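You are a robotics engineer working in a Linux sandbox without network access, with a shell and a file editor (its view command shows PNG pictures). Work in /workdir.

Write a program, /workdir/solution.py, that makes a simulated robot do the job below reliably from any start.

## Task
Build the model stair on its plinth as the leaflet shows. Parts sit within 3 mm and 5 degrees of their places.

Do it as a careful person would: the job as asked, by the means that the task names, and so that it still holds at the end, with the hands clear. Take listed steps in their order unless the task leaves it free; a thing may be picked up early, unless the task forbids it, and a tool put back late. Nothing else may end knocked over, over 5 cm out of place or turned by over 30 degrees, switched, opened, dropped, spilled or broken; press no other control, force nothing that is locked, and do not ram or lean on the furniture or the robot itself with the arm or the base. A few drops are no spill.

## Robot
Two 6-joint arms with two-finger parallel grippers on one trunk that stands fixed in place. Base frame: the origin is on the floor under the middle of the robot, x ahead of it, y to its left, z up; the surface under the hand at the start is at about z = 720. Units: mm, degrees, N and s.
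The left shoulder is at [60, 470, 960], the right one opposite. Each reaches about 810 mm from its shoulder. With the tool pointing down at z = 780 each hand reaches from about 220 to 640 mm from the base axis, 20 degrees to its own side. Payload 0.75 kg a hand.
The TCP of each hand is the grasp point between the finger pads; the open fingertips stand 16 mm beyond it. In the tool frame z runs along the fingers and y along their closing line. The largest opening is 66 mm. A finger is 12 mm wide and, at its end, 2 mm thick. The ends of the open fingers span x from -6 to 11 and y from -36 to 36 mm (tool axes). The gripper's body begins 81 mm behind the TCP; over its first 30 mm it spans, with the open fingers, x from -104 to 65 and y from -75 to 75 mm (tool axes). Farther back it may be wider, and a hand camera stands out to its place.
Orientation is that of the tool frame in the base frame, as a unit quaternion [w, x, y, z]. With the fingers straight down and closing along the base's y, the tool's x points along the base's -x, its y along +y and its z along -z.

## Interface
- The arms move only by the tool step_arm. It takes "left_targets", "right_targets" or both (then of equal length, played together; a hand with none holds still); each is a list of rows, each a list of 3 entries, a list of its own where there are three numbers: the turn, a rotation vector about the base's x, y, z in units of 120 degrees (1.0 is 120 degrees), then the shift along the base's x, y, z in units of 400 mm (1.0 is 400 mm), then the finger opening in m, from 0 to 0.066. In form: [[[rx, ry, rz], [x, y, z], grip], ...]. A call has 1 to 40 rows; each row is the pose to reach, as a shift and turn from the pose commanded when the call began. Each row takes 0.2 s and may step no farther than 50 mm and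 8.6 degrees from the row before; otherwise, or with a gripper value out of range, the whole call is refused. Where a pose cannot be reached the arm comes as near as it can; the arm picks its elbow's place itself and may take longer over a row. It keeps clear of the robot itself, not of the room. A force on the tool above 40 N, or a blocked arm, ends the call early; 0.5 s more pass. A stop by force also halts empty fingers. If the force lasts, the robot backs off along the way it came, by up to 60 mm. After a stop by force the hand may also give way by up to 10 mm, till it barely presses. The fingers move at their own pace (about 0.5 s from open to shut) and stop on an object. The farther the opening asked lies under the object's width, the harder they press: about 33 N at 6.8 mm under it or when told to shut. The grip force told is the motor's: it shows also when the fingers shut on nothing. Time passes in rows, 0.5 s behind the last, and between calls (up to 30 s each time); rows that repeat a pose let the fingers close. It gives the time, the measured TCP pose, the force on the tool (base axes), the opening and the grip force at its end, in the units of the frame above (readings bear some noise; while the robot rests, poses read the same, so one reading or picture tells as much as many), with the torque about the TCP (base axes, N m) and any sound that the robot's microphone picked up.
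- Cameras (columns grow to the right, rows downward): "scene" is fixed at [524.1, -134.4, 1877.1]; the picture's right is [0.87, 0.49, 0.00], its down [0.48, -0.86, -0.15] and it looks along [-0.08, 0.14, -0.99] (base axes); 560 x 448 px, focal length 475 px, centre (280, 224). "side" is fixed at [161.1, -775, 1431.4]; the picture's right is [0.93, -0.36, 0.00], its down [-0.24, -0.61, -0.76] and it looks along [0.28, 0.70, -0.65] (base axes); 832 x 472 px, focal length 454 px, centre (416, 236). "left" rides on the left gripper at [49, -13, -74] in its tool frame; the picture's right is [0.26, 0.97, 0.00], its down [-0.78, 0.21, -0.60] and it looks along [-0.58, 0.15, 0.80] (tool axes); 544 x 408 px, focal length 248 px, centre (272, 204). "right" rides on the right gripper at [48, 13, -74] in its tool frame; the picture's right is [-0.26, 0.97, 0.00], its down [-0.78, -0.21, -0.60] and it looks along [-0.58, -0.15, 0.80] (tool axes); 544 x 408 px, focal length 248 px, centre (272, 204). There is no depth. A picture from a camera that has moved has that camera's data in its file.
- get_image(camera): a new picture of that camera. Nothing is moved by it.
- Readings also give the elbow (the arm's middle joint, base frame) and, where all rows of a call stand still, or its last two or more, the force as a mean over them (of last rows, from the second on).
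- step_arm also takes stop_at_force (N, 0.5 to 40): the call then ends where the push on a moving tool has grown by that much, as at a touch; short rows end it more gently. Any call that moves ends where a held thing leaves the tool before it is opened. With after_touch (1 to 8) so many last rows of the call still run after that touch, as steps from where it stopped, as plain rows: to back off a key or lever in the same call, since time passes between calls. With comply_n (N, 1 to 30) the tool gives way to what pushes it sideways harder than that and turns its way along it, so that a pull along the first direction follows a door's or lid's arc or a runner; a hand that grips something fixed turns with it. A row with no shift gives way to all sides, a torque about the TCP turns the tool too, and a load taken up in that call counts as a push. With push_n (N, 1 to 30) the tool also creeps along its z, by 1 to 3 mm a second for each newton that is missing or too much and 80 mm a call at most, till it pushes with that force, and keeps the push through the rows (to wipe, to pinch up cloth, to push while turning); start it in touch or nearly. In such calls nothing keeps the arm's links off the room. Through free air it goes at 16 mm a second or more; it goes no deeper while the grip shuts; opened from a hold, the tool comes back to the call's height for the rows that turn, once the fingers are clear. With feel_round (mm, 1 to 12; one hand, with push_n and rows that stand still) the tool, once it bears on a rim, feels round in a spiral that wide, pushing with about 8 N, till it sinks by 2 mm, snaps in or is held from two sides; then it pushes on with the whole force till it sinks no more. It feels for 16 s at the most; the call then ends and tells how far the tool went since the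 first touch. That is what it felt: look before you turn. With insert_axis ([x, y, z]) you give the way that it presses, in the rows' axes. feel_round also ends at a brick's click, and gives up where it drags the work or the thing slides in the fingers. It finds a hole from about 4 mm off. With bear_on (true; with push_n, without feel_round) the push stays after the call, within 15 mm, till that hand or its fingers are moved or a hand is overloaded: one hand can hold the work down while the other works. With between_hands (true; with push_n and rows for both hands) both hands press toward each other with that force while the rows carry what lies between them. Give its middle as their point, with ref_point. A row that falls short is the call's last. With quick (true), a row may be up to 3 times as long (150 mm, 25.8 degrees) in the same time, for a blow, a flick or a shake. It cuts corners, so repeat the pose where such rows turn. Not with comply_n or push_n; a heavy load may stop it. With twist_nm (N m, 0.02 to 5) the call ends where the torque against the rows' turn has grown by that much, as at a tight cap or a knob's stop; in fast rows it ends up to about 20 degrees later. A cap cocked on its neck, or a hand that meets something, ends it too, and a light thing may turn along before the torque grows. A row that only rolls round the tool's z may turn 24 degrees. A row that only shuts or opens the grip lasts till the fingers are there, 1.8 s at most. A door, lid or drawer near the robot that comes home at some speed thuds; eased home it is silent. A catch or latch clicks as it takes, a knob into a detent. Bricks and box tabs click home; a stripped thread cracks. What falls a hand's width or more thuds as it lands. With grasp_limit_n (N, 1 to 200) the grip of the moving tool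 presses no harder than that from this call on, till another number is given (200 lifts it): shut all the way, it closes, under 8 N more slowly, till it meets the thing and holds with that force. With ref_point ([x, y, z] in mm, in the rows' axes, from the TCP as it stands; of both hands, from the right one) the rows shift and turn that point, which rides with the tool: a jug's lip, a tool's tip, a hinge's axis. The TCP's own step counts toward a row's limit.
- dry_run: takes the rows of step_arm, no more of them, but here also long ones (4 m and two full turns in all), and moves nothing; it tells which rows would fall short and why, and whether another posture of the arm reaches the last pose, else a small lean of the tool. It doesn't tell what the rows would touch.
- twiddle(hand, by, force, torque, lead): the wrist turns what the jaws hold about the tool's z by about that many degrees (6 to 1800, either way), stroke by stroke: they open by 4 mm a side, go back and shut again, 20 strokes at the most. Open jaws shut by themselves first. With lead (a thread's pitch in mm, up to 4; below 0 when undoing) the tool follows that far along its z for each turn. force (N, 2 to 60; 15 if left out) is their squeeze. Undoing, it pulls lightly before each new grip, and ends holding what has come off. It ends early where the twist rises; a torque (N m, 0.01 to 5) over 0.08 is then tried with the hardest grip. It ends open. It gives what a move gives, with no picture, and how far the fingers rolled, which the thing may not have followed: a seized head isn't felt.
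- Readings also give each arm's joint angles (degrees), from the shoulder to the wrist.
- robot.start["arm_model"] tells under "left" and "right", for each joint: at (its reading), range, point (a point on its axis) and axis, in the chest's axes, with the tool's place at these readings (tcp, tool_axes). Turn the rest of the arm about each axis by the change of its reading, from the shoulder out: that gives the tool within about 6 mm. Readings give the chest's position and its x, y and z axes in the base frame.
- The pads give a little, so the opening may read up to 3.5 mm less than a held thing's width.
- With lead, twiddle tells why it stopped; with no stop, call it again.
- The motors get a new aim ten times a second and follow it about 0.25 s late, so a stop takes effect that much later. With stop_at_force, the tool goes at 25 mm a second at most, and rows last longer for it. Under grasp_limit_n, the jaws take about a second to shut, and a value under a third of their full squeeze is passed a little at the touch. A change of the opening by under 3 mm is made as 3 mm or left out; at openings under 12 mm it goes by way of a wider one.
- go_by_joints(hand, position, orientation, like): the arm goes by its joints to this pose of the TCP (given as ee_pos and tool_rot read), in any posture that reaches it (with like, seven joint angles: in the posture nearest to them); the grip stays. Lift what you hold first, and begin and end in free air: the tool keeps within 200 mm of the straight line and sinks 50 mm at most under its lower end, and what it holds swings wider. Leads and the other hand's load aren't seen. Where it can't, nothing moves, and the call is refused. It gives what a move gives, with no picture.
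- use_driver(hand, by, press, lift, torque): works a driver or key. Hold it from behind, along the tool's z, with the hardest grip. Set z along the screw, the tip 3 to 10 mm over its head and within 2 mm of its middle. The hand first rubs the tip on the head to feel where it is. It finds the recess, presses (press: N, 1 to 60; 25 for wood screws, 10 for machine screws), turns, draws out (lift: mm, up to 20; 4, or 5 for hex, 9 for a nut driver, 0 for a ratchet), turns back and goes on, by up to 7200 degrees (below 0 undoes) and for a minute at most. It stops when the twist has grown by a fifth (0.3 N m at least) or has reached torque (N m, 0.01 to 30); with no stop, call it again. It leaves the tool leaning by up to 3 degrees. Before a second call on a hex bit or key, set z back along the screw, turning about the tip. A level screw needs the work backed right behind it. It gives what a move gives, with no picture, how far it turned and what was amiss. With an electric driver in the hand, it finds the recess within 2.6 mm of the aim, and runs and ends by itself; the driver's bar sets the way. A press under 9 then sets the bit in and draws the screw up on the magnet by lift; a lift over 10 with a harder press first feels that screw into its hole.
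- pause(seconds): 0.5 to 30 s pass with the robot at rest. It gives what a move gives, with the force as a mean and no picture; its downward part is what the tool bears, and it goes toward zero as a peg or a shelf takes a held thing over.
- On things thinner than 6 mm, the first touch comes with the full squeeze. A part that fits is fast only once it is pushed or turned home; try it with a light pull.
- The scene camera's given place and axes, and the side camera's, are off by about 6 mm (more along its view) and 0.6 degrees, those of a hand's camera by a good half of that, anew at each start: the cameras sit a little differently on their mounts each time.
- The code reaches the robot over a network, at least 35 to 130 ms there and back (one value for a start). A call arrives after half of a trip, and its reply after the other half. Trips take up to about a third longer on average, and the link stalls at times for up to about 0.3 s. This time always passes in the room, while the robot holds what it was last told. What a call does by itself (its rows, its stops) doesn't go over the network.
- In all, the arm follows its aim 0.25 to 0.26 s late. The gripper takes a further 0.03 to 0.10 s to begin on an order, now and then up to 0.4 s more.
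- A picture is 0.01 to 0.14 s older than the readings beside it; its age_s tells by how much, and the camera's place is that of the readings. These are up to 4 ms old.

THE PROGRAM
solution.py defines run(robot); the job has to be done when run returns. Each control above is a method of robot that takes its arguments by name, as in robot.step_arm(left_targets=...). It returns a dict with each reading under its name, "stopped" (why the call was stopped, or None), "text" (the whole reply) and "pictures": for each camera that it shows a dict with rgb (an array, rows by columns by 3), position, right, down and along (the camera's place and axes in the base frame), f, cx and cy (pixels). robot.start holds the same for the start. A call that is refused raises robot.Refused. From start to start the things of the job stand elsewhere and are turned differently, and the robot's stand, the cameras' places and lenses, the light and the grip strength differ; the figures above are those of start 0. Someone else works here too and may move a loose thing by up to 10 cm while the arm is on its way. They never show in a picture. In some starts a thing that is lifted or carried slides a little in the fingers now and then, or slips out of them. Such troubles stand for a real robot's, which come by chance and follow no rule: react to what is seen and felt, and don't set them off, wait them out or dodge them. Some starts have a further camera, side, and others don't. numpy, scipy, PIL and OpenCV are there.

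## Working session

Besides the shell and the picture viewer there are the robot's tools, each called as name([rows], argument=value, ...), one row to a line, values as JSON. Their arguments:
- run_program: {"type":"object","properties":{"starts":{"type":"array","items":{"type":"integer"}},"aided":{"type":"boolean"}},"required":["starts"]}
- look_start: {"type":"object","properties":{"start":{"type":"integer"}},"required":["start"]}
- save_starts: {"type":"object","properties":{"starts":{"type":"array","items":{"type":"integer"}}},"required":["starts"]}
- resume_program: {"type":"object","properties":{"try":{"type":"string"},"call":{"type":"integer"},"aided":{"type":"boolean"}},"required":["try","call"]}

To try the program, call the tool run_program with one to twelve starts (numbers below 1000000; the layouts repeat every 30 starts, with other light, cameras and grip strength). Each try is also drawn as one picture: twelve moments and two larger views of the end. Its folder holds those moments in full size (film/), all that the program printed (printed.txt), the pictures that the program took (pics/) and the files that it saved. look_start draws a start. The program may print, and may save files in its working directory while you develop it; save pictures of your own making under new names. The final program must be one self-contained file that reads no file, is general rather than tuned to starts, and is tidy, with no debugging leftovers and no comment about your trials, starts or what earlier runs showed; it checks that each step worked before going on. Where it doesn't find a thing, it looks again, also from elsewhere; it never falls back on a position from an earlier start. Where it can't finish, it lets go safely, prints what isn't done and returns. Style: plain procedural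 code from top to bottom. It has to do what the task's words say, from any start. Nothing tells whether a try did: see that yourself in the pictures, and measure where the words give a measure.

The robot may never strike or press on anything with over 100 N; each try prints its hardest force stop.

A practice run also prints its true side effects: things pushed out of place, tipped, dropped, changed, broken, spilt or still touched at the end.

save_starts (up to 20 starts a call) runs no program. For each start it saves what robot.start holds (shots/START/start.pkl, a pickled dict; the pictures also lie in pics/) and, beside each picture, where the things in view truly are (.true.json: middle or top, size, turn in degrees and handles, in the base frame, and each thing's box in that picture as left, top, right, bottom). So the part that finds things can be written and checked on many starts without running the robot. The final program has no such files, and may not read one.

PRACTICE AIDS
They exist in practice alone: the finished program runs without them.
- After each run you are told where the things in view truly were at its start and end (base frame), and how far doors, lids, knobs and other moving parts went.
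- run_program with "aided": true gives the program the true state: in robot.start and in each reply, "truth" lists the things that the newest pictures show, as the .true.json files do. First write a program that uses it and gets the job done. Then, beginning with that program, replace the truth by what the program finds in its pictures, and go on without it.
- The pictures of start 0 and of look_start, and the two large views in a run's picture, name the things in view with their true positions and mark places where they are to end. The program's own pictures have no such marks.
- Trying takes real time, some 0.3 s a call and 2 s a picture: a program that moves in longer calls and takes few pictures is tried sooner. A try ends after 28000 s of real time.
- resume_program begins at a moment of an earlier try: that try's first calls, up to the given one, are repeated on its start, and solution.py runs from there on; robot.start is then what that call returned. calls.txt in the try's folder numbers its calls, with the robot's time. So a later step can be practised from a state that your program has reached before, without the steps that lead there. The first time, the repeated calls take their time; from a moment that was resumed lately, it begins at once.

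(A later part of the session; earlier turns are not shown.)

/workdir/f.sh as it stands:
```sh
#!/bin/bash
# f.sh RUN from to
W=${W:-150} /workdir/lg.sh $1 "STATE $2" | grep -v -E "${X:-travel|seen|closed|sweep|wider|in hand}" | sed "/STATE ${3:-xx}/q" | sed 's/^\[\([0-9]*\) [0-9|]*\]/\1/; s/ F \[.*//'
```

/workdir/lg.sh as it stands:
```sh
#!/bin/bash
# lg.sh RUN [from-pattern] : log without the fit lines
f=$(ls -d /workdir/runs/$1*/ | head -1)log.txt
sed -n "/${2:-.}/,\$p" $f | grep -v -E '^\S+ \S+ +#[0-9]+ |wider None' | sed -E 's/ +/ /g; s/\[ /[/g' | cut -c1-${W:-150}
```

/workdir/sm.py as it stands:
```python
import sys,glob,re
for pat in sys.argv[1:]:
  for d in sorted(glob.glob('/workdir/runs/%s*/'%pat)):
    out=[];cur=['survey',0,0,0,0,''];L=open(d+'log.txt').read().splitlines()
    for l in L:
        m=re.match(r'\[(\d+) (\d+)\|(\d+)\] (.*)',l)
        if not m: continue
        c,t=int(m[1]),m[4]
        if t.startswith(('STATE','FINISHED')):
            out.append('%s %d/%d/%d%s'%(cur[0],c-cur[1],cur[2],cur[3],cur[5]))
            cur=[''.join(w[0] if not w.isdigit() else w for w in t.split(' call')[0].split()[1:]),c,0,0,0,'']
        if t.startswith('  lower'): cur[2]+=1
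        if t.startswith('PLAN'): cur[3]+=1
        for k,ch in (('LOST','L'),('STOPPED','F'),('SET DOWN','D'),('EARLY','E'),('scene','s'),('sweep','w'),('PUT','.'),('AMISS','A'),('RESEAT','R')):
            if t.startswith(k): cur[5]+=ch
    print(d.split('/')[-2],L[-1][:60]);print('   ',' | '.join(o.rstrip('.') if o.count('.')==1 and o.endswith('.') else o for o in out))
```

```bash
cd /workdir; python3 sm.py 060 | cut -c1-260; X="travel|wider|posts" ./f.sh 060_start217 "handrail" "lower cap" | grep -v '#' | cut -c1-200 | head -120
```

```text
060_start210 [1824 2830|2523] FINISHED []
    survey 24/0/0 | ps 94/13/2 | bs 59/3/3 | r1 40/4/2 | r2 43/5/2 | r3 41/4/2 | r4 39/4/2 | t1 667/146/9D | t2 225/49/3 | t3 59/5/3 | t4 69/6/3 | sp 52/3/3 | tp 37/2/2 | s1 50/4/2 | s2 50/5/2 | s3 45/4/2 | s4 51/5/2 | h 79/8/3LFs | lc 55/1/3 | uc 45/3/2
060_start211 [875 1614|1714] FINISHED []
    survey 24/0/0 | ps 46/4/2 | bs 61/4/3 | r1 40/4/2 | r2 38/4/2 | r3 38/4/2 | r4 53/6/2 | t1 36/1/2 | t2 37/2/2 | t3 50/2/3 | t4 55/2/3 | sp 71/6/3 | tp 34/2/2 | s1 41/4/2 | s2 39/4/2 | s3 36/3/2 | s4 39/3/2 | h 53/7/2 | lc 35/1/2 | uc 49/3/2
060_start212 [907 1728|1794] FINISHED []
    survey 25/0/0 | ps 32/2/2 | bs 48/4/2 | r1 41/4/2 | r2 57/7/2 | r3 41/4/2 | r4 64/4/3 | t1 53/2/3 | t2 53/2/3 | t3 58/3/3 | t4 41/2/2 | sp 49/4/2 | tp 35/3/2 | s1 44/5/2 | s2 38/3/2 | s3 41/4/2 | s4 53/6/2 | h 51/6/2 | lc 40/2/2 | uc 43/2/2
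060_start213 [1074 2007|1700] FINISHED []
    survey 26/0/0 | ps 93/7/4 | bs 68/2/4 | r1 44/4/2 | r2 42/4/2 | r3 59/3/3 | r4 61/3/3 | t1 36/1/2 | t2 37/2/2 | t3 63/4/3 | t4 75/8/3 | sp 55/4/3 | tp 74/4/4 | s1 58/3/3 | s2 61/4/3 | s3 39/3/2 | s4 37/3/2 | h 68/5/3 | lc 41/2/2 | uc 37/1/2
060_start214 [925 1736|1679] FINISHED []
    survey 27/0/0 | ps 41/4/2 | bs 33/2/2 | r1 42/4/2 | r2 38/3/2 | r3 57/3/3 | r4 63/4/3 | t1 53/7/2 | t2 36/2/2 | t3 51/1/3 | t4 56/2/3 | sp 54/3/3 | tp 39/4/2 | s1 42/5/2 | s2 43/5/2 | s3 43/5/2 | s4 65/7/2 | h 62/5/3 | lc 39/2/2 | uc 41/2/2
060_start215 [998 1867|1867] FINISHED []
    survey 24/0/0 | ps 35/2/2 | bs 34/2/2 | r1 57/7/2 | r2 40/4/2 | r3 60/4/3 | r4 76/6/3 | t1 57/2/3 | t2 81/9/3 | t3 53/2/3 | t4 102/6/5.... | sp 40/3/2 | tp 37/3/2 | s1 39/3/2 | s2 38/3/2 | s3 39/4/2 | s4 53/6/2 | h 51/5/2 | lc 35/1/2 | uc 47/3/2
060_start216 [896 1732|1823] FINISHED []
    survey 24/0/0 | ps 32/2/2 | bs 60/4/3 | r1 44/5/2 | r2 39/4/2 | r3 40/4/2 | r4 38/4/2 | t1 35/2/2 | t2 66/2/4 | t3 53/1/3 | t4 63/6/3 | sp 55/2/3 | tp 38/3/2 | s1 39/3/2 | s2 40/4/2 | s3 52/5/2 | s4 38/3/2 | h 50/6/2 | lc 35/2/2 | uc 55/1/3
060_start217 [1629 2778|2341] FINISHED []
    survey 25/0/0 | ps 33/2/2 | bs 34/2/2 | r1 107/13/2 | r2 65/5/3 | r3 64/5/3 | r4 65/5/3 | t1 45/4/2 | t2 51/1/3 | t3 53/2/3 | t4 65/6/3 | sp 44/3/2 | tp 40/3/2 | s1 54/6/2 | s2 66/7/2 | s3 37/3/2 | s4 38/3/2 | h 100/11/3 | lc 37/2/2 | uc 606/70/12DD
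060_start218 [954 1740|1761] FINISHED []
    survey 24/0/0 | ps 45/4/2 | bs 69/2/4 | r1 43/4/2 | r2 41/4/2 | r3 44/5/2 | r4 79/8/3 | t1 38/2/2 | t2 44/5/2 | t3 34/1/2 | t4 57/3/3 | sp 67/5/3 | tp 38/3/2 | s1 57/3/3 | s2 39/4/2 | s3 40/4/2 | s4 71/9/2 | h 46/5/2 | lc 37/2/2 | uc 41/2/2
060_start219 [955 1842|1788] FINISHED []
    survey 26/0/0 | ps 33/2/2 | bs 55/3/3 | r1 41/4/2 | r2 42/4/2 | r3 43/5/2 | r4 51/7/2 | t1 72/2/4 | t2 68/2/4 | t3 56/3/3 | t4 71/8/3 | sp 57/4/3 | tp 38/3/2 | s1 42/3/2 | s2 39/3/2 | s3 42/4/2.A.. | s4 37/3/2 | h 67/6/3 | lc 39/1/2 | uc 36/1/2
060_start220 [1078 2337|2064] FINISHED []
    survey 33/0/0sEE | ps 35/2/2 | bs 114/2/2.EDED | r1 39/3/2 | r2 42/4/2 | r3 59/3/3 | r4 61/4/3 | t1 41/3/2 | t2 104/16/3 | t3 65/5/3 | t4 56/1/3 | sp 55/3/3 | tp 60/6/2 | s1 42/4/2 | s2 40/3/2 | s3 41/4/2 | s4 45/4/2 | h 69/6/3 | lc 35/1/2 | uc 42/1/2
060_start221 [910 1772|1884] FINISHED []
    survey 24/0/0 | ps 37/3/2 | bs 46/4/2 | r1 44/4/2 | r2 51/5/2 | r3 58/8/2 | r4 62/5/3 | t1 68/1/4LFs | t2 54/2/3 | t3 56/3/3 | t4 53/3/3 | sp 34/2/2 | tp 32/2/2 | s1 39/4/2 | s2 35/3/2 | s3 41/4/2 | s4 37/3/2 | h 65/6/3 | lc 34/1/2 | uc 40/2/2
886 STATE handrail call 886
890 inspect V5 handrail [0.57 0.57 0.57 0.41 0.29 0.29] [1. -0. 152.] [-182. -93. 9.] TRUE None
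890 PLAN handrail 0 0 0 right at [0. -42. 6.] dir [0. 0. -1.] cl [1. 0. 0.] -> left at [0. 65. 6.] dir [0. -0.5 -0.9] cl [-1. 0. -0.]
898 seen handrail [-0.38 -0.08 0.13 0.12 0.52 0.03]
899 closed 14.8 for 15.8 tool moved [-0.65 0.78 0.45 -0. -0.11 -0.12]
901 in hand [0.56 0.03 0.24 -0.35 0.68 0.04] 14.8
901 PLAN handrail 0.12 0 0 right at [-0. -43. 6.] dir [-0. -0. -1.] cl [1. 0. -0.] -> left at [0. 65. 6.] dir [0. -0.5 -0.9] cl [-1. 0. -0
917 seen handrail [0.09 0.11 1.04 -0.42 -0.47 -0.04]
918 closed 14.8 for 15.8 tool moved [0.21 0.93 0.05 0.11 0.1 0.21]
921 in hand [0.61 -0.03 -0.01 -0.05 0.38 0.34] 14.8
921 PLAN handrail 0.25 0 0 left at [-0. 65. 6.] dir [0. -0.5 -0.9] cl [-1. -0. 0.]
928 at 0.69 [-0.13 1.41 69.71 -0.11 0.01 -0.05]
931 at 0.68 [0.85 0.75 58.17 -0.25 0.02 -0.07]
935 lower 0 26.47 0 h 34.11 off [-1.17 -1.74 26.27 4.42 -0.11 -0.19]
938 lower 1 26.11 0 h 34.14 off [-0.51 -2.65 25.3 4.97 -0.09 0.09]
941 at 0.7 [-0.68 0.45 54.61 0.02 -0.29 -0.12]
944 at 0.67 [0.14 0.03 52.3 -0.01 0.13 -0.03]
948 lower 0 36.11 0 h 42.34 off [1.45 -0.65 41.76 -0.34 -0.55 -0.03]
951 at 0.69 [-1.81 0.78 52.88 0.31 0.03 -0.26]
954 at 0.69 [-1.23 -0.02 55.19 -0.22 -0.59 -0.36]
958 lower 0 35.46 0 h 37.7 off [0.44 1.49 37.42 -0.17 -0.08 -0.16]
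961 lower 0 29.7 0 h 35.82 off [-0.27 1.35 35.05 -0.45 0.27 -0.25]
964 lower 1 27.82 0 h 34.29 off [-0.22 -2.22 26.24 4.53 0.05 -0.06]
967 lower 2 26.29 0 h 28.4 off [0.83 1.15 23.44 2.82 0.04 -0.12]
970 lower 0 20.4 0 h 19.27 off [0.42 1.1 19.24 -0.02 -0.34 0.19]
973 lower 0 11.27 0 h 10.66 off [1. 0.55 10.49 0.1 -0.28 0.1 ]
976 lower 0 2.66 0 h 4.0 off [0.17 0.73 3.71 0.17 -0.18 0.01]
979 lower 0 -2.0 0 h 0.58 off [0.95 1.4 0.35 -0.13 -0.24 -0.07]
984 PUT handrail 0.66 [0.08 0.28 0.06 0.05 0.11 -0.06]
986 STATE lower cap call 986
```

```bash
cd /workdir; cat src/c_kit.py
```

```text
# ---------------------------------------------------------------- the kit
# The bench frame has its origin on the bench top under the middle of the flight; the stair rises toward -y.

GOING, RISE = 44, 30
PITCH = np.degrees(np.arctan2(RISE, GOING))
STEPS = range(4)


def plinth_shape():
    grooves = [(x - 7.15, x + 7.15, -88.1, 88.3, 12, 99) for x in (-42, 42)] + [(-42, 42, 78.7, 85.3, 14, 99)]
    base = blocks([(-72, 72, -157, 138, 0, 21.8)], WALNUT, grooves + [(34.85, 49.15, 101.85, 116.15, 5, 99)])
    walls = blocks([(-49.3, 49.3, -144.2, -88.1, 21.8, 134.2)], WHITE, [(-34.6, 34.6, -91.1, 0, 0, 999)])
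    top = blocks([(-57, 57, -148, -88.5, 134.2, 141.8)], OAK,
                 [(-35, 35, -91.1, 0, 0, 999), (34.85, 49.15, -112.15, -97.85, 0, 999)])
    return shape(base + walls + top)


def string_shape(side):
    fronts, tops = [88 - GOING * k for k in STEPS], [32 + RISE * k for k in STEPS]
    slot = (2.1, 9) if side < 0 else (-9, -2.1)
    board = blocks([(-7.1, 7.1, y - GOING, y, 0, z) for y, z in zip(fronts, tops)], WHITE,
                   [(*slot, y - 9.15, y - 3.05, z - RISE, 999) for y, z in zip(fronts, tops)])
    dowels = [(0, y - 33.2, [(z, 2.4), (z + 4.8, 2.4), (z + 7.2, 1.4)], OAK) for y, z in zip(fronts, tops)]
    return shape(board, dowels, [bore(0, y - 19.7, z, 3.1) for y, z in zip(fronts, tops) if side > 0])


def tread_shape():
    board = blocks([(-57, 57, -24, 26.1, -4, 4), (-34.3, 34.3, -26.5, -24, -4, 4)], OAK)
    holes = ((-42, -13.3, 2.7), (42, -13.3, 2.7), (42, 0.2, 3.9))
    return shape(board, holes=[bore(x, y, z, radius) for x, y, radius in holes for z in (4, -4)])


def post_shape(height):
    return shape(blocks([(-9.9, 9.9, -9.9, 9.9, 0, height), (-6.9, 6.9, -6.9, 6.9, -16, 0)], OAK,
                        [(-4.4, 4.4, -20, 20, height - 33.5, 999)]))


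def spindle_shape():
    profile = [(-20, 1.9), (-17, 2.9), (0, 2.9), (0, 5.9), (20.5, 5.9), (22, 5.3), (24.5, 5.7), (29.5, 4.8), (38, 6),
               (71, 4.2), (74.5, 5.4), (79, 4.5), (88, 4.3), (88, 3), (101, 3), (104, 1.8)]
    return shape([], [(0, 0, profile, WHITE)], step=2)


def rail_shape():
    """The handrail as it lies on the bench, its lower end toward +y."""
    level, slope = spin(EX, PITCH), np.tan(np.radians(PITCH))
    section = [(side * x, z) for side in (1, -1) for x, z in ((7.9, 0), (7.9, 12.5), (4, 17))]
    bar = hull([(x, end * 116.9 - z * slope, z) for x, z in section for end in (1, -1)], OAK)
    lower = hull(carry(frame((0, 116.9, 0)) @ level, corners_of(-4, 4, -1, 9, 1.7, 13.2)), OAK)
    upper = hull(carry(frame((0, -116.9, 0)) @ level, corners_of(-4, 4, -8.5, 1, 6.7, 19.3)), OAK)
    groove = [(3.3 * side, y, 0, 0, side, 0) for side in (1, -1) for y in np.arange(-96, 97, 4)]
    return shape([bar, lower, upper], holes=groove, step=2)


def cap_shape():
    base = hull(corners_of(-14.4, 14.4, -14.4, 14.4, 0, 10.4) + corners_of(-10.5, 10.5, -10.5, 10.5, 14, 14), OAK)
    ball = [(24.1 + 9.5 * np.sin(a), 9.5 * np.cos(a)) for a in np.radians(np.linspace(-62, 85, 11))]
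    return shape([base], [(0, 0, [(14, 4.5)] + ball, OAK)], step=1.5)


PLINTH = plinth_shape()
RACKS = [shape(blocks([box], BOARD)) for box in (
    (-18, 78, -413, -205, 0, 15.6), (-52, 52, 190, 342, 0, 11.8), (-197, -129, 95, 439, 0, 7.8),
    (-128, -92, -374, -214, 0, 23.7), (-183, -67, -451, -407, 0, 21.7))]
BENCH_TOP = shape(blocks([(-275, 410, -600, 600, -200, 0)], BENCH), step=200)
LEAFLET = shape([hull([(x, y, z) for y in (-210, 210) for x, z in ((0, 0), (150, 260), (200, 0))], PAPER)], step=8)
PAD = 3.4
PINCH = np.array([PAD, 0, 12])


def kind_of(form, stuff, pinches, turns, rests, ways, feet, step=10, snug=False, slim=False, dropped=False,
            leans=(11, -11, 22, -22)):
    """A kind of part with all the grasps on it.

    A pinch is (point, closing axis, width, how far the fingertips pass the point, cost); turns are those about z that
    leave the part the same, rests the turns in which it can lie. A way is (cost, poses) and leads into the part's place;
    its second pose is just short of touching. Feet are the points that have to meet the stair. A slim part is best
    held with its tip toward the hand's camera; a dropped one is lined up and let go without touching the stair."""
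    grasps, facts, ring = [], [], spin(EY, np.arange(0, 360, step))[:, None] @ spin(EZ, np.array([0, 180]))
    throat = np.linspace((PAD, 0, -10), (PAD, 0, -80), 15)
    for point, closing, width, beyond, cost in pinches:
        side = unit(np.cross(closing, EX if closing[2] == 1 else EZ))
        across = frame(point, np.array([side, closing, np.cross(side, closing)]).T)
        T = across @ ring.reshape(-1, 4, 4) @ frame((-PAD, 0, beyond - 16))
        buried = (depth_in(form, carry(T, throat).reshape(-1, 3)) > 0).reshape(len(T), -1).sum(1)
        T, buried = T[buried < 8], buried[buried < 8]
        free = room(carry(T, np.vstack([finger_points(width + 4)] + list(PALM_SKINS.values()))), 0, [(form, np.eye(4))], 2)
        grasps += list(T[free > 0.5])
        facts += [(width, cost + 0.4 * count) for count in buried[free > 0.5]]
    turns, middle = spin(EZ, np.arange(turns) * 360 / turns), (form['low'] + form['high']) / 2
    rests = frame(R=turn(np.array(rests))) @ frame(-middle)
    rests = frame(np.outer(carry(rests, form['corners'])[..., 2].min(1), -EZ)) @ rests
    widths, costs = np.tile(np.transpose(facts), len(turns))
    extent = form['high'] - form['low']
    inner = form['low'] + np.outer(np.arange(900), (0.8192, 0.671, 0.5497)) % 1 * extent
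    return dict(form=form, stuff=stuff, skin=skin_of(form, 7), grasps=(turns[:, None] @ grasps).reshape(-1, 4, 4),
                widths=widths, costs=costs, families=len(grasps), turns=turns, feet=np.array(feet, float),
                rests=rests, ways=ways, middle=middle, extent=extent, inner=inner[depth_in(form, inner) > 0.5][:60],
                snug=snug, slim=slim, dropped=dropped, leans=leans)


def way_down(first, above, last=(0, 0)):
    """Three poses, each at (y, z) from a part's place."""
    return [frame((0, y, z)) for y, z in (first, above, last)]


def string_kind(side):
    spots = [(70, 20), (50, 20), (25, 50), (5, 50), (-15, 80), (-34, 80), (-56, 110), (-74, 110), (-20, 60), (-58, 90),
             (-74, 60), (-74, 14), (-25, 14), (25, 14)]
    pinches = [((0, y, z), EX, 14.2, 4, abs(y + 21) / 35) for y, z in spots] + [((0, -66, z), EY, 44, 3, 2) for z in (114, 117)]
    pinches += [((0, -66, 104), EY, 44, 3, 3), ((0, 71, 16), EZ, 32, 3, 5)]
    tipped = [frame((0, 88, 0)) @ pose @ spin(EX, -5.5) @ frame((0, -88, 0)) for pose in way_down((8, 40), (0, 14))]
    return kind_of(string_shape(side), WHITE, pinches, 1, [(0, 0, 0), (0, 90, 0), (0, -90, 0), (90, 0, 0)],
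                   [(0, way_down((12, 40), (1, 14))), (4, tipped)], [(0, 88, 0), (0, -88, 0)], snug=True)


def riser_kind():
    """A riser is let go a little over its place and drops home, since pressing on it can force the strings apart."""
    pinches = [((x, 0, z), EY, 5.6, 4, abs(x) / 30 + (z > 9) / 2) for x in (-28, -14, 0, 14, 28) for z in (8, 11, -8)]
    pinches += [((x, 0, 0), EZ, 30, 1.2, 1) for x in (-30, 0, 30)]
    ways = [(cost, way_down((4, 50), (0, 34), (0, drop))) for cost, drop in ((0, 2.5), (2, 5), (4.5, 9))]
    return kind_of(shape(blocks([(-39.5, 39.5, -2.8, 2.8, -15, 15)], WHITE), step=2), WHITE, pinches, 2,
                   [(0, 0, 0), (90, 0, 0)], ways, [(-39.5, 0, -15), (39.5, 0, -15)])


def tread_kind():
    ends = [(55, 0), (56.2, 0), (57.4, 0), (55.5, 2), (57, 2), (55, -2), (56.5, -2)]
    pinches = [((side * x, 1, z), EY, 50.1, 3.5, 1 + abs(z) / 2) for x, z in ends for side in (1, -1)]
    pinches += [((x, -0.2, 0), EY, 52.6, beyond, (beyond < 4) / 2) for x in (-22, 0, 22) for beyond in (2.5, 6)]
    pinches += [((x, y, 0), EZ, 8, 4, 1.5) for x, y in ((-48, 8), (48, 8), (0, 18), (0, -18))]
    return kind_of(tread_shape(), OAK, pinches, 1, [(0, 0, 0), (0, 180, 0)], [(0, way_down((12, 36), (5, 14), (-0.2, 10.5)))],
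                   [(-42, -13.3, -4), (42, -13.3, -4)], dropped=True)


def post_kind(height):
    pinches = [((0, 0, z), axis, 19.8, 5, abs(z - 60) / 60) for z in (14, 40, 65, height - 46) for axis in (EX, EY)]
    pinches += [((0, 0, height - 16), EX, 19.8, 5, 1)]
    return kind_of(post_shape(height), OAK, pinches, 2, [(0, 0, 0), (90, 0, 0), (0, 90, 0)],
                   [(0, way_down((0, 42), (0, 20)))], [(0, 0, -16), (0, 0, 0)])


def spindle_kind():
    pinches = [((0, 0, z), EY, width, 4, abs(z - 35) / 80) for z, width in ((9, 12), (36, 12), (58, 10), (78, 9.5))]
    return kind_of(spindle_shape(), WHITE, pinches, 18, [(90, 0, 0), (-90, 0, 0)], [(0, way_down((0, 45), (0, 24)))],
                   [(0, 0, -20), (0, 0, 0)], 15, slim=True)


def rail_kind():
    pinches = [((0, y, z), axis, width, 4, abs(y) / 50) for y in np.arange(-8, 9) * 13.4 - 2
               for z, axis, width in ((7, EX, 15.8), (8.5, EZ, 17))]
    pinches += [((0, y, 2.5), EX, 15.8, 2, 4) for y in (-30, 0, 30)]
    pinches += [((0, -118, 8.5), EX, 15.8, 3, 3.5)] + [((0, y, 8.5), EX, 8, 1, 5) for y in (117, -128.5)]
    ways = [(0, [spin(EX, PITCH) @ pose @ spin(EX, -PITCH) for pose in way_down((0, 70), (0, 46))])]
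    return kind_of(rail_shape(), OAK, pinches, 1, [(0, roll, 0) for roll in (0, 90, -90, 131, -131, 180)], ways,
                   [(0, 120, 0), (0, -120, 0)])


def cap_kind():
    pinches = [((x, 0, 5.2), EY, 28.8, 3, abs(x) / 20) for x in (-8, 0, 8)]
    pinches += [((0, 0, 24.1), carry(spin(EZ, yaw) @ spin(EX, tilt), EY), 19, 4, 2 + tilt / 15)
                for yaw in range(0, 90, 10) for tilt in (0, 10, 19, 26)]
    return kind_of(cap_shape(), OAK, pinches, 4, [(0, 0, 0), (105, 0, 0)], [(0, way_down((0, 34), (0, 10)))],
                   [(10, 10, 0), (-10, -10, 0)], leans=())


def parts_list():
    """The parts in the leaflet's order: each with its place, and with its place in a rack unless it lies loose."""
    riser, tread, spindle, cap = riser_kind(), tread_kind(), spindle_kind(), cap_kind()
    rows = [('plain string', string_kind(-1), (-42, 0, 12), (0, -309, 6)),
            ('bored string', string_kind(1), (42, 0, 12), (60, -309, 6))]
    rows += [(f'riser {k + 1}', riser, (0, 81.9 - GOING * k, 29 + RISE * k), (0, 209 + 38 * k, 19)) for k in STEPS]
    rows += [(f'tread {k + 1}', tread, (0, 68.1 - GOING * k, 48 + RISE * k), None) for k in STEPS]
    rows += [('short post', post_kind(139.5), (42, 109, 22), (-158, -429, 22)),
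             ('tall post', post_kind(157), (42.1, -105.4, 142), (-92, -429, 22))]
    rows += [(f'spindle {k + 1}', spindle, (42, 68.3 - GOING * k, 52 + RISE * k), (-110, -234 - 40 * k, 24)) for k in STEPS]
    rows += [('handrail', rail_kind(), (42, 2, 193.2), None), ('lower cap', cap, (42, 109, 155), None),
             ('upper cap', cap, (42, -105, 292.5), None)]
    return [dict(name=name, kind=kind, place=frame(place) @ spin(EX, -PITCH * (name == 'handrail')), holder=None,
                 T=None if rack is None else frame(rack), racked=rack is not None, done=False, rests=kind['rests'][:1],
                 last=np.array(rack or (-160, 0, 0)), convincing=0.4,
                 racks=[frame(slot) for *_, slot in rows if rack and slot and slot[2] == rack[2]])
            for name, kind, place, rack in rows]
```

```bash
cd /workdir; grep -v '#' runs/060_start217/log.txt | awk '/STATE lower cap/{p=1} p' | grep -Ev "travel|wider|posts" | cut -c1-190 | head -230; ls runs/060_start217 runs/060_start217/film
```

```text
[986 1813|1696] STATE lower cap call 986
[989 1834|1714] inspect V6 lower cap [0.67 0.67 0.66 0.66 0.66 0.66] [  0.  -0. -63.] [-198. -301.   16.] TRUE None
[989 1834|1720] PLAN lower cap 0 0 0 right at [-0. -1. 23.] dir [-0.3 -0.6 -0.8] cl [-1.  0. -0.]
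[998 1856|1726]   seen lower cap [ 0.47  0.57  0.09  0.09 -0.02  0.05]
[999 1858|1727]   closed 16.9 for 19.0 tool moved [-0.17 -0.64  0.57  0.12  0.05 -0.08]
[1001 1860|1728]   in hand [-0.14 -0.2  -0.06  0.27 -0.19  0.24] 16.9
[1001 1860|1729] PLAN lower cap 0.12 0 0 right at [-1. -1. 23.] dir [-0.3 -0.6 -0.8] cl [-1.  0.  0.]
[1006 1879|1745]   at 0.69 [ 0.3  -0.38 36.27  0.12  0.09  0.29]
[1009 1882|1747]   at 0.74 [ 0.07 -0.12 15.04 -0.22  0.42 -0.3 ]
[1013 1887|1750]   lower 0 5.33 0 h 2.89 off [-0.61 -0.24  2.85 -0.02  0.19 -0.09] F [14.7, 10.1, 1.0]
[1016 1889|1752]   lower 0 -2.0 0 h 0.56 off [ 0.32  0.25  0.46  0.3  -0.28 -0.11] F [-12.4, -8.9, -2.3]
[1021 1896|1755] PUT lower cap 0.72 [ 0.12  0.17  0.09 -0.04 -0.02  0.03]
[1023 1896|1757] STATE upper cap call 1023
[1027 1911|1764] inspect V7 upper cap [0.5  0.47 0.47 0.45 0.44 0.3 ] [  0.   0. 109.] [ -50. -242.   16.] TRUE None
[1027 1911|1768] PLAN upper cap 0 0 0 right at [ 0. -0. 23.] dir [ 0.3 -0.1 -0.9] cl [-0. -1. -0.]
[1034 1930|1774]   seen upper cap [-1.73  1.31  0.27  0.2   0.29  0.68]
[1035 1931|1774]   closed 16.9 for 19.0 tool moved [ 0.33  0.03  0.39  0.05 -0.19 -0.12]
[1037 1934|1775]   in hand [ 0.21  0.11 -0.39 -0.23  0.11 -0.44] 16.9
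[1037 1934|1776] PLAN upper cap 0.12 0 0 right at [ 0.  0. 23.] dir [ 0.3 -0.1 -0.9] cl [-0. -1. -0.]
[1042 1953|1787]   at 0.69 [-1.04 -0.34 38.76  0.11  0.22  0.43]
[1045 1957|1789]   at 0.73 [ 1.18  2.72 12.33 -0.35  0.08  0.44]
[1049 1962|1792]   lower 0 0.34 0 h 6.66 off [ 0.69  0.33  6.5   0.21 -0.72  0.06] F [0.4, 0.2, 0.2]
[1052 1965|1794]   at 0.73 [ 1.54  1.28 20.17  0.08 -0.18  0.2 ]
[1055 1968|1796]   at 0.74 [-0.48 -0.07 17.83 -0.03 -0.09 -0.01]
[1059 1972|1798]   lower 0 2.75 0 h 6.78 off [-0.81  0.19  6.66  0.2  -0.53 -0.09] F [-11.4, -7.3, -6.0]
[1062 1975|1800]   at 0.73 [ 1.19  1.9  15.33 -0.17  0.22  0.22]
[1065 1978|1803]   at 0.75 [-0.38  0.77 17.22 -0.02  0.03  0.05]
[1069 1983|1805]   lower 0 2.83 0 h 6.7 off [ 0.3   0.3   6.66  0.02 -0.2  -0.  ] F [-6.5, -4.1, -3.8]
[1072 1985|1807]   lower 0 -0.3 0 h 6.62 off [ 0.47  0.35  6.48  0.21 -0.58  0.2 ] F [-9.8, -5.7, -4.1]
[1075 1988|1810]   at 0.72 [ 0.26  0.61 22.75  0.   -0.2   0.22]
[1078 1991|1811]   at 0.74 [ 0.28  0.57 17.13 -0.08 -0.04 -0.01]
[1082 1996|1814]   lower 0 1.21 0 h 6.79 off [ 1.07 -0.62  6.6   0.23 -0.9   0.01] F [17.0, 9.2, 11.3]
[1085 1999|1817]   at 0.75 [-0.02 -0.01 20.48 -0.12  0.07  0.12]
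[1088 2001|1819]   at 0.7 [ 1.31  1.33 16.41 -0.01 -0.15  0.42]
[1092 2006|1821]   lower 0 8.66 0 h 9.46 off [ 0.43 -2.22  9.44  0.07 -0.05 -0.07] F [-8.6, -5.4, -5.5]
[1095 2008|1824]   lower 0 2.46 0 h 6.47 off [ 1.13 -0.82  6.35  0.16 -0.53  0.16] F [2.0, 1.8, 1.5]
[1098 2011|1826]   at 0.74 [ 0.21  0.25 19.7  -0.06 -0.08 -0.18]
[1101 2014|1828]   at 0.72 [-0.39 -0.27 21.79  0.16 -0.08 -0.19]
[1105 2018|1831]   lower 0 5.85 0 h 9.02 off [ 1.57  2.75  8.97  0.06 -0.27  0.02] F [-14.7, -8.4, -8.0]
[1108 2021|1834]   lower 0 2.02 0 h 6.79 off [ 0.49  1.81  6.68  0.29 -0.34  0.23] F [-16.7, -9.7, -7.7]
[1112 2026|1838] PLAN upper cap 1.12 0 0 right at [ 0.  0. 22.] dir [ 0.3 -0.  -0.9] cl [-0. -1. -0.]
[1117 2043|1847]   at 0.56 [ 1.03  1.46 29.99  0.7   1.32  0.25]
[1120 2047|1850]   at 0.62 [ 1.33  0.68 15.03  0.17  0.11 -0.11]
[1124 2052|1853]   lower 0 8.89 0 h 6.42 off [ 1.16  0.26  6.37 -0.14  0.16  0.04] F [12.1, 8.2, 3.6]
[1127 2055|1856]   lower 0 -0.58 0 h 6.48 off [-0.02  1.08  6.24  0.27 -1.12  0.33] F [0.4, 1.5, 3.1]
[1130 2058|1859]   at 0.63 [-0.21  0.73 22.03  0.32  0.1  -0.  ]
[1133 2061|1862]   at 0.61 [-1.37  0.53 16.95  0.18 -0.04  0.13]
[1137 2066|1864]   lower 0 6.65 0 h 6.26 off [ 0.27 -0.08  6.25 -0.27 -0.29 -0.15] F [7.9, 4.4, 2.9]
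[1140 2069|1868]   lower 0 -0.74 0 h 6.14 off [ 1.15  0.34  5.97  0.18 -0.76  0.28] F [15.4, 8.4, 12.4]
[1143 2072|1871]   at 0.62 [-0.15 -0.59 20.24 -0.16  0.56  0.09]
[1146 2074|1873]   at 0.68 [ 0.09 -0.27 14.28 -0.45  0.54  0.18]
[1150 2080|1877]   lower 0 1.03 0 h 6.51 off [ 0.49 -0.01  6.34  0.18 -0.82  0.24] F [9.6, 6.4, 7.7]
[1153 2083|1880]   at 0.58 [-0.78  0.04 22.28  0.08  0.08 -0.06]
[1156 2086|1882]   at 0.66 [-0.62 -0.1  16.58  0.    0.2   0.1 ]
[1160 2091|1886]   lower 0 4.41 0 h 6.33 off [-0.17  0.52  6.25  0.1  -0.38 -0.  ] F [-3.2, -2.6, -2.1]
[1163 2093|1888]   lower 0 -0.67 0 h 5.72 off [ 0.2   2.3   5.62  0.2  -0.41  0.05] F [-2.3, -1.1, 0.8]
[1166 2096|1891]   at 0.64 [-0.25  1.92 21.25  0.04  0.19 -0.22]
[1169 2099|1894]   at 0.61 [-0.83  1.22 20.09 -0.02  0.04  0.19]
[1173 2104|1897]   lower 0 2.26 0 h 5.78 off [ 3.02  2.9   5.67 -0.01 -0.66  0.2 ] F [15.9, 9.6, 11.6]
[1176 2107|1900]   lower 0 -1.22 0 h 5.88 off [ 0.71  1.93  5.74  0.06 -0.78  0.05] F [-3.8, -2.4, -0.9]
[1179 2110|1903]   at 0.63 [-0.24 -0.26 20.82 -0.06  0.28 -0.3 ]
[1182 2113|1905]   at 0.66 [ 0.12 -0.23 19.63 -0.05  0.04 -0.06]
[1186 2118|1909]   lower 0 1.11 0 h 5.96 off [ 1.12 -0.39  5.86  0.03 -0.56  0.01] F [2.6, 0.9, 2.3]
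[1190 2122|1914] PLAN upper cap 2.12 0 0 right at [ 0.  0. 22.] dir [ 0.4 -0.  -0.9] cl [-0. -1. -0.]
[1195 2142|1923]   at 0.54 [ 0.42  0.42 31.19 -0.71  0.76 -0.11]
[1198 2146|1925]   at 0.61 [ 0.62  1.15 16.89 -0.28 -0.17  0.09]
[1202 2150|1928]   lower 0 3.62 0 h 7.07 off [ 2.02  1.5   6.95 -0.08 -0.77  0.36] F [13.2, 10.0, 8.6]
[1205 2153|1931]   lower 0 0.07 0 h 7.12 off [-0.48  0.99  6.89  0.3  -1.01  0.21] F [-0.6, -0.8, 1.6]
[1208 2156|1935]   at 0.61 [-0.28 -0.34 20.1  -0.25 -0.06 -0.06]
[1211 2158|1937]   at 0.62 [ 0.15  1.81 18.41  0.17 -0.34  0.25]
[1215 2164|1940]   lower 0 3.82 0 h 6.78 off [ 0.47  0.23  6.67  0.02 -0.59 -0.01] F [9.2, 6.6, 5.3]
[1218 2166|1943]   lower 0 -0.22 0 h 6.68 off [ 0.44 -1.    6.63 -0.01 -0.27  0.12] F [-4.9, -2.3, -0.6]
[1221 2169|1946]   at 0.57 [-1.33 -0.64 22.4   0.04  0.54  0.08]
[1224 2172|1948]   at 0.57 [ 1.99 -0.75 17.02 -0.18 -0.08 -0.02]
[1228 2177|1951]   lower 0 2.28 0 h 6.68 off [ 1.47 -0.78  6.61  0.01 -0.36 -0.27] F [-1.6, -2.1, -0.3]
[1231 2180|1954]   at 0.54 [ 0.25  0.07 20.91 -0.22  0.13  0.1 ]
[1234 2183|1956]   at 0.56 [ 1.12 -1.12 17.82 -0.21 -0.07 -0.17]
[1238 2188|1960]   lower 0 3.03 0 h 6.73 off [ 0.08 -0.68  6.7  -0.12 -0.33  0.13] F [-9.0, -4.8, -4.6]
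[1241 2190|1963]   lower 0 -0.27 0 h 6.26 off [ 1.96  0.04  6.11  0.15 -0.71  0.18] F [1.4, 1.5, 3.2]
[1244 2193|1966]   at 0.53 [ 0.52 -0.34 20.3  -0.29  0.33  0.18]
[1247 2196|1968]   at 0.51 [ 1.17 -0.43 15.64 -0.28  0.03 -0.03]
[1251 2201|1972]   lower 0 3.04 0 h 6.31 off [ 1.01  1.63  6.25 -0.24 -0.53  0.21] F [0.0, 1.3, 0.3]
[1254 2203|1975]   lower 0 -0.69 0 h 6.3 off [ 1.23  1.73  6.17  0.06 -0.67  0.31] F [4.4, 3.7, 5.5]
[1257 2206|1983]   at 0.53 [-0.03  0.64 20.66 -0.31  0.26  0.03]
[1260 2209|1985]   at 0.56 [-0.9  -0.06 17.39 -0.21  0.27  0.02]
[1264 2214|1988]   lower 0 4.01 0 h 6.46 off [ 2.21 -1.1   6.39 -0.43 -0.05 -0.15] F [0.9, 0.6, -1.1]
[1267 2216|1991]   lower 0 -0.54 0 h 6.59 off [ 1.92  0.8   6.45 -0.07 -0.91 -0.12] F [-6.9, -4.0, -2.5]
[1271 2221|1995] PLAN upper cap 3.12 0 0 right at [ 1.  1. 21.] dir [ 0.4  0.1 -0.9] cl [-0. -1. -0.]
[1271 2221|1995] SET DOWN upper cap (array([-192.43,   13.67,    0.  ]), array([ -0.  ,  -0.  , -99.06]))
[1280 2255|2010] inspect V8 upper cap [0.55 0.55 0.55 0.54 0.54 0.54] [  0.   0. 171.] [-193.   15.   17.] TRUE None
[1282 2268|2028] inspect V9 upper cap [0.66 0.65 0.65 0.65 0.65 0.65] [-0.  0. 81.] [-193.   15.   17.] TRUE None
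[1282 2268|2030] PLAN upper cap 4.12 0 0 right at [-0.  0. 23.] dir [-0.3  0.  -0.9] cl [0. 1. 0.]
[1289 2296|2037]   seen upper cap [ 0.09  0.09  0.13  0.01 -0.06 -0.13]
[1290 2298|2037]   closed 16.9 for 19.0 tool moved [ 0.04  0.54 -0.24  0.31  0.03  0.04]
[1292 2300|2038]   in hand [ 0.84  0.19 -0.09 -0.42  0.47  0.18] 16.9
[1292 2300|2039] PLAN upper cap 4.25 0 0 right at [ 0. -0. 23.] dir [-0.3 -0.  -0.9] cl [-0.  1. -0.]
[1297 2318|2048]   at 0.38 [ 0.98  0.91 33.87 -0.13 -0.18  0.09]
[1300 2322|2051]   at 0.51 [-0.28  1.28 20.48 -0.44  0.38 -0.25]
[1304 2328|2055]   lower 0 0.16 0 h 7.05 off [ 1.02 -1.19  6.94  0.07 -0.55  0.12] F [11.4, 7.7, 8.1]
[1307 2331|2058]   at 0.55 [-0.33  0.64 21.86 -0.18  0.05  0.  ]
[1310 2334|2060]   at 0.51 [-0.28  0.92 16.54  0.03  0.05  0.15]
[1314 2339|2063]   lower 0 3.38 0 h 6.7 off [ 1.54 -0.14  6.65 -0.03 -0.33  0.1 ] F [5.6, 3.0, 3.0]
[1317 2341|2066]   lower 0 -0.3 0 h 6.92 off [-0.64 -1.1   6.76  0.13 -0.76  0.05] F [-3.0, -1.0, 1.9]
[1320 2344|2068]   at 0.54 [ 1.31  0.75 20.92 -0.09 -0.05  0.04]
[1323 2347|2071]   at 0.56 [ 1.49  1.21 18.85  0.02 -0.25 -0.12]
[1327 2352|2074]   lower 0 3.29 0 h 7.27 off [ 3.14  1.67  7.18 -0.01 -0.52 -0.02] F [10.5, 4.7, 5.6]
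[1330 2355|2076]   lower 0 0.27 0 h 7.16 off [ 1.71  1.82  7.    0.27 -0.62  0.26] F [-9.4, -5.8, -3.0]
[1333 2358|2078]   at 0.57 [-0.07 -1.08 18.86 -0.07  0.21  0.  ]
[1336 2360|2080]   at 0.54 [-1.16 -1.32 19.25 -0.    0.   -0.1 ]
[1340 2365|2083]   lower 0 4.21 0 h 7.03 off [ 1.23  1.07  6.94 -0.06 -0.53  0.09] F [-2.4, -1.6, -0.3]
[1343 2368|2086]   lower 0 0.03 0 h 7.02 off [ 0.09  0.22  6.84  0.15 -0.91  0.23] F [-0.6, 0.5, 3.3]
[1346 2371|2089]   at 0.54 [-0.76 -0.73 23.08 -0.16  0.02 -0.25]
[1349 2373|2091]   at 0.58 [-0.17  0.42 16.17 -0.06  0.15 -0.04]
[1353 2378|2094]   lower 0 0.43 0 h 7.51 off [ 1.42  1.26  7.31  0.31 -0.88  0.04] F [5.6, 2.4, 4.9]
[1356 2381|2096]   at 0.54 [ 0.98  0.13 20.89 -0.02 -0.02 -0.21]
[1359 2384|2098]   at 0.59 [ 0.48 -0.26 18.07 -0.05 -0.01 -0.14]
[1363 2389|2101]   lower 0 1.81 0 h 7.33 off [ 0.15 -0.82  7.21  0.17 -0.55  0.15] F [-2.9, -0.8, -0.3]
[1367 2393|2105] PLAN upper cap 5.25 0 0 right at [-0. -0. 22.] dir [ 0.4  0.  -0.9] cl [ 0. -1. -0.]
[1373 2415|2114]   at 0.6 [ 1.55 -0.44 35.11  0.   -0.03  0.21]
[1376 2419|2117]   at 0.63 [-1.21  1.28 17.25  0.08 -0.12 -0.02]
[1380 2424|2120]   lower 0 5.3 0 h 6.57 off [-0.68  1.42  6.52 -0.32 -0.07  0.17] F [-8.9, -5.7, -6.7]
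[1383 2426|2123]   lower 0 -0.43 0 h 6.77 off [ 0.16  2.34  6.67  0.2  -0.36  0.22] F [2.8, 1.9, 5.2]
[1386 2429|2126]   at 0.52 [ 1.72  1.22 18.2  -0.27  0.05  0.14]
[1389 2432|2128]   at 0.65 [ 0.57  0.34 15.95 -0.38 -2.28 -0.11]
[1393 2437|2132]   lower 0 3.63 0 h 6.45 off [ 2.39  0.57  6.33 -0.14 -0.85  0.12] F [8.7, 6.2, 5.4]
[1396 2439|2135]   lower 0 -0.55 0 h 5.4 off [-0.06  0.38  5.36 -0.14 -0.39  0.36] F [-13.2, -7.7, -6.5]
[1399 2442|2138]   at 0.54 [ 0.23  0.2  20.26 -0.17 -0.08  0.11]
[1402 2445|2141]   at 0.52 [-1.44 -1.01 19.98 -0.14 -0.1  -0.1 ]
[1406 2450|2144]   lower 0 6.17 0 h 8.41 off [-1.34  0.44  8.37 -0.26 -0.01  0.07] F [-3.7, -1.5, -2.3]
[1409 2452|2146]   lower 0 1.41 0 h 6.58 off [-1.51  1.46  6.51  0.16 -0.27  0.04] F [-14.6, -7.7, -7.2]
[1412 2455|2149]   at 0.54 [ 1.06  0.7  19.55 -0.   -0.03  0.12]
[1415 2458|2151]   at 0.54 [ 1.13  0.47 16.55 -0.14 -0.25  0.12]
[1419 2463|2154]   lower 0 3.6 0 h 6.08 off [ 0.28  0.26  6.08 -0.12 -0.08  0.07] F [-4.9, -1.7, -3.6]
[1422 2465|2158]   lower 0 -0.92 0 h 6.15 off [ 0.11  0.74  6.07  0.09 -0.4   0.19] F [-13.4, -7.4, -6.1]
[1425 2468|2161]   at 0.55 [ 0.59  0.97 19.57 -0.31 -0.02 -0.03]
[1428 2471|2163]   at 0.57 [-0.39 -0.54 19.89 -0.32 -0.05 -0.04]
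[1432 2476|2166]   lower 0 2.36 0 h 7.89 off [ 0.91  0.46  7.88 -0.23 -0.28  0.09] F [-14.4, -7.6, -7.4]
[1435 2479|2168]   at 0.55 [ 1.15  0.74 21.64 -0.27 -0.17 -0.24]
[1438 2482|2170]   at 0.58 [-0.76 -0.4  15.97 -0.4   0.31 -0.11]
[1442 2486|2174]   lower 0 2.85 0 h 6.16 off [ 1.55 -0.03  6.14 -0.06 -0.2   0.14] F [-3.5, -2.3, -1.4]
[1445 2489|2177]   lower 0 -0.84 0 h 6.24 off [ 1.2  -0.6   6.15 -0.06 -0.53  0.41] F [-8.8, -4.3, -1.9]
[1449 2494|2181] PLAN upper cap 6.25 0 0 right at [-0.  0. 22.] dir [ 0.3  0.1 -0.9] cl [ 0. -1. -0.]
[1449 2494|2182] SET DOWN upper cap (array([-164.47,   14.42,    0.  ]), array([  -0.  ,   -0.  , -110.04]))
[1458 2527|2195] inspect V10 upper cap [0.62 0.61 0.61 0.61 0.6  0.6 ] [ 0.  0. 70.] [-164.   14.   17.] TRUE None
[1461 2541|2211] inspect V11 upper cap [0.67 0.67 0.67 0.67 0.66 0.66] [ -0.   0. -21.] [-164.   14.   17.] TRUE None
[1461 2541|2213] PLAN upper cap 7.25 0 0 right at [ 0. -0. 23.] dir [ 0.4 -0.3 -0.9] cl [-1. -1.  0.]
[1472 2577|2220]   seen upper cap [-0.1   0.08  0.14  0.02  0.03 -0.  ]
[1473 2578|2221]   closed 16.9 for 19.0 tool moved [0.24 1.77 1.14 0.26 0.03 0.27]
[1475 2580|2222]   in hand [ 0.82 -0.04  1.3   0.14  0.58 -0.05] 16.9
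[1475 2580|2222] PLAN upper cap 7.38 0 0 right at [-1.  0. 24.] dir [ 0.4 -0.2 -0.9] cl [-1. -1.  0.]
[1479 2593|2229]   at 0.59 [ 2.37 -0.95 38.63  0.63  0.58 -0.01]
[1482 2598|2232]   at 0.62 [ 0.09 -0.31 18.44  0.14  0.05  0.23]
[1486 2603|2235]   lower 0 3.33 0 h 8.28 off [-1.52 -1.46  8.13  0.01 -0.83  0.06] F [-12.4, -9.5, -7.3]
[1489 2606|2237]   at 0.63 [-0.35  0.9  23.46  0.51 -0.28  0.14]
[1492 2609|2239]   at 0.68 [-0.18 -0.33 15.56 -0.05 -0.01 -0.05]
[1496 2614|2243]   lower 0 4.16 0 h 7.2 off [ 2.66  4.08  7.05  0.17 -0.7   0.31] F [4.6, 1.7, 2.0]
[1499 2616|2246]   lower 0 0.2 0 h 5.49 off [ 2.51  4.02  5.35 -0.08 -0.89  0.17] F [11.3, 10.0, 8.8]
[1502 2619|2248]   at 0.65 [-0.56  1.36 23.31  0.03 -0.28  0.4 ]
[1505 2622|2250]   at 0.73 [-1.64 -0.06 21.17 -0.54 -0.31  0.15]
[1509 2627|2252]   lower 0 2.19 0 h 5.99 off [ 1.29  1.22  5.88 -0.34 -0.97  0.16] F [-9.3, -7.3, -5.5]
[1512 2629|2254]   lower 0 -1.01 0 h 5.96 off [ 1.46  2.56  5.8  -0.13 -1.06  0.26] F [4.7, 3.9, 5.3]
[1515 2632|2256]   at 0.72 [ 0.51  2.21 21.58 -0.04  0.05  0.16]
[1518 2635|2258]   at 0.72 [ 0.18  1.29 14.85 -0.29  0.14  0.22]
[1522 2640|2261]   lower 0 -0.71 0 h 6.06 off [ 0.83  0.31  5.89  0.11 -0.85  0.06] F [-2.0, -1.5, -1.1]
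[1525 2643|2263]   at 0.73 [-0.52 -0.1  23.93  0.01 -0.05 -0.07]
[1528 2646|2264]   at 0.75 [ 0.39 -0.27 19.    0.02 -0.04 -0.11]
[1532 2651|2267]   lower 0 3.78 0 h 5.8 off [ 0.81  1.55  5.79 -0.32 -0.38  0.08] F [-8.3, -5.1, -4.9]
[1535 2653|2269]   lower 0 -1.2 0 h 6.05 off [-0.18  2.02  5.94  0.03 -0.56 -0.  ] F [-13.3, -9.8, -6.6]
[1538 2656|2271]   at 0.72 [ 0.22  1.54 16.86 -0.22  0.32  0.05]
[1541 2659|2272]   at 0.74 [-0.45  0.8  17.57 -0.06  0.12 -0.09]
[1545 2663|2275]   lower 0 3.33 0 h 5.97 off [ 3.06 -0.42  5.86  0.01 -0.62  0.13] F [12.0, 9.0, 7.0]
[1548 2666|2278]   lower 0 -1.03 0 h 6.06 off [ 2.08 -1.77  5.86  0.24 -0.89 -0.06] F [6.4, 4.9, 4.8]
[1552 2670|2282] PLAN upper cap 8.38 0 0 right at [-1.  1. 23.] dir [ 0.4 -0.2 -0.9] cl [-1. -1. -0.]
[1558 2699|2293]   at 0.68 [-0.08  1.54 32.31  0.57 -0.57 -0.32]
[1561 2702|2295]   at 0.78 [-0.23  0.5  16.86 -0.18 -0.13 -0.1 ]
[1565 2707|2298]   lower 0 3.41 0 h 6.81 off [ 0.01 -0.18  6.73  0.04 -0.42  0.01] F [-2.4, 0.4, -0.8]
[1568 2710|2301]   lower 0 -0.19 0 h 6.38 off [-0.36  0.78  6.33 -0.18 -0.47  0.19] F [7.6, 2.8, 4.4]
[1571 2712|2303]   at 0.77 [-0.49 -0.28 20.83 -0.25  0.07 -0.01]
[1574 2714|2305]   at 0.77 [ 0.26 -0.68 18.08 -0.17  0.01  0.13]
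[1578 2719|2307]   lower 0 3.94 0 h 6.24 off [ 0.14  2.95  6.22 -0.26 -0.15  0.21] F [16.2, 5.8, 7.6]
[1581 2722|2309]   lower 0 -0.76 0 h 6.51 off [ 0.43  2.58  6.41 -0.01 -0.57 -0.21] F [2.3, 0.8, 3.1]
[1584 2724|2311]   at 0.75 [-0.48 -0.46 20.47 -0.3  -0.11 -0.14]
[1587 2727|2313]   at 0.8 [-0.64 -0.42 13.78 -0.37  0.1  -0.17]
[1591 2731|2315]   lower 0 4.45 0 h 6.97 off [ 0.82 -0.74  6.94 -0.07 -0.25  0.05] F [4.3, 1.7, 0.8]
[1594 2733|2317]   lower 0 -0.03 0 h 6.57 off [ 0.87 -1.08  6.47  0.04 -0.51  0.07] F [-0.7, -0.4, -0.3]
[1597 2736|2319]   at 0.8 [ 0.63  1.41 19.87 -0.18 -0.08  0.11]
[1600 2738|2321]   at 0.8 [-0.24  1.06 19.05 -0.07 -0.22  0.1 ]
[1604 2743|2324]   lower 0 5.48 0 h 7.41 off [-1.49  1.14  7.36 -0.05 -0.34  0.22] F [1.1, 0.9, 0.8]
[1607 2745|2326]   lower 0 0.41 0 h 6.3 off [ 0.25  2.55  6.29 -0.3  -0.26  0.04] F [11.0, 4.4, 6.2]
[1610 2748|2328]   at 0.79 [-1.61  1.47 21.82 -0.42  0.22  0.32]
[1613 2750|2329]   at 0.8 [ 0.67  0.24 16.47 -0.26  0.03 -0.05]
[1617 2755|2332]   lower 0 3.43 0 h 3.53 off [-0.99 -1.89  3.48 -0.21  0.05  0.03] F [-1.2, -1.0, -3.1]
[1620 2757|2335]   lower 0 -2.0 0 h 1.09 off [-0.39 -1.29  1.    0.1  -0.41 -0.11] F [7.4, 2.6, 4.3]
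[1625 2763|2337] PUT upper cap 0.71 [-0.16 -1.12  0.64  0.04 -0.13  0.  ]
[1629 2778|2341] FINISHED []
runs/060_start217:
calls.txt
dbg
film
film.png
log.txt
pics
printed.txt
solution.py
st
trace.pkl
vw

runs/060_start217/film:
00_0s.png
01_59s.png
02_129s.png
03_251s.png
04_405s.png
05_637s.png
06_931s.png
07_1146s.png
08_1418s.png
09_1848s.png
10_2285s.png
11_2778s.png
```

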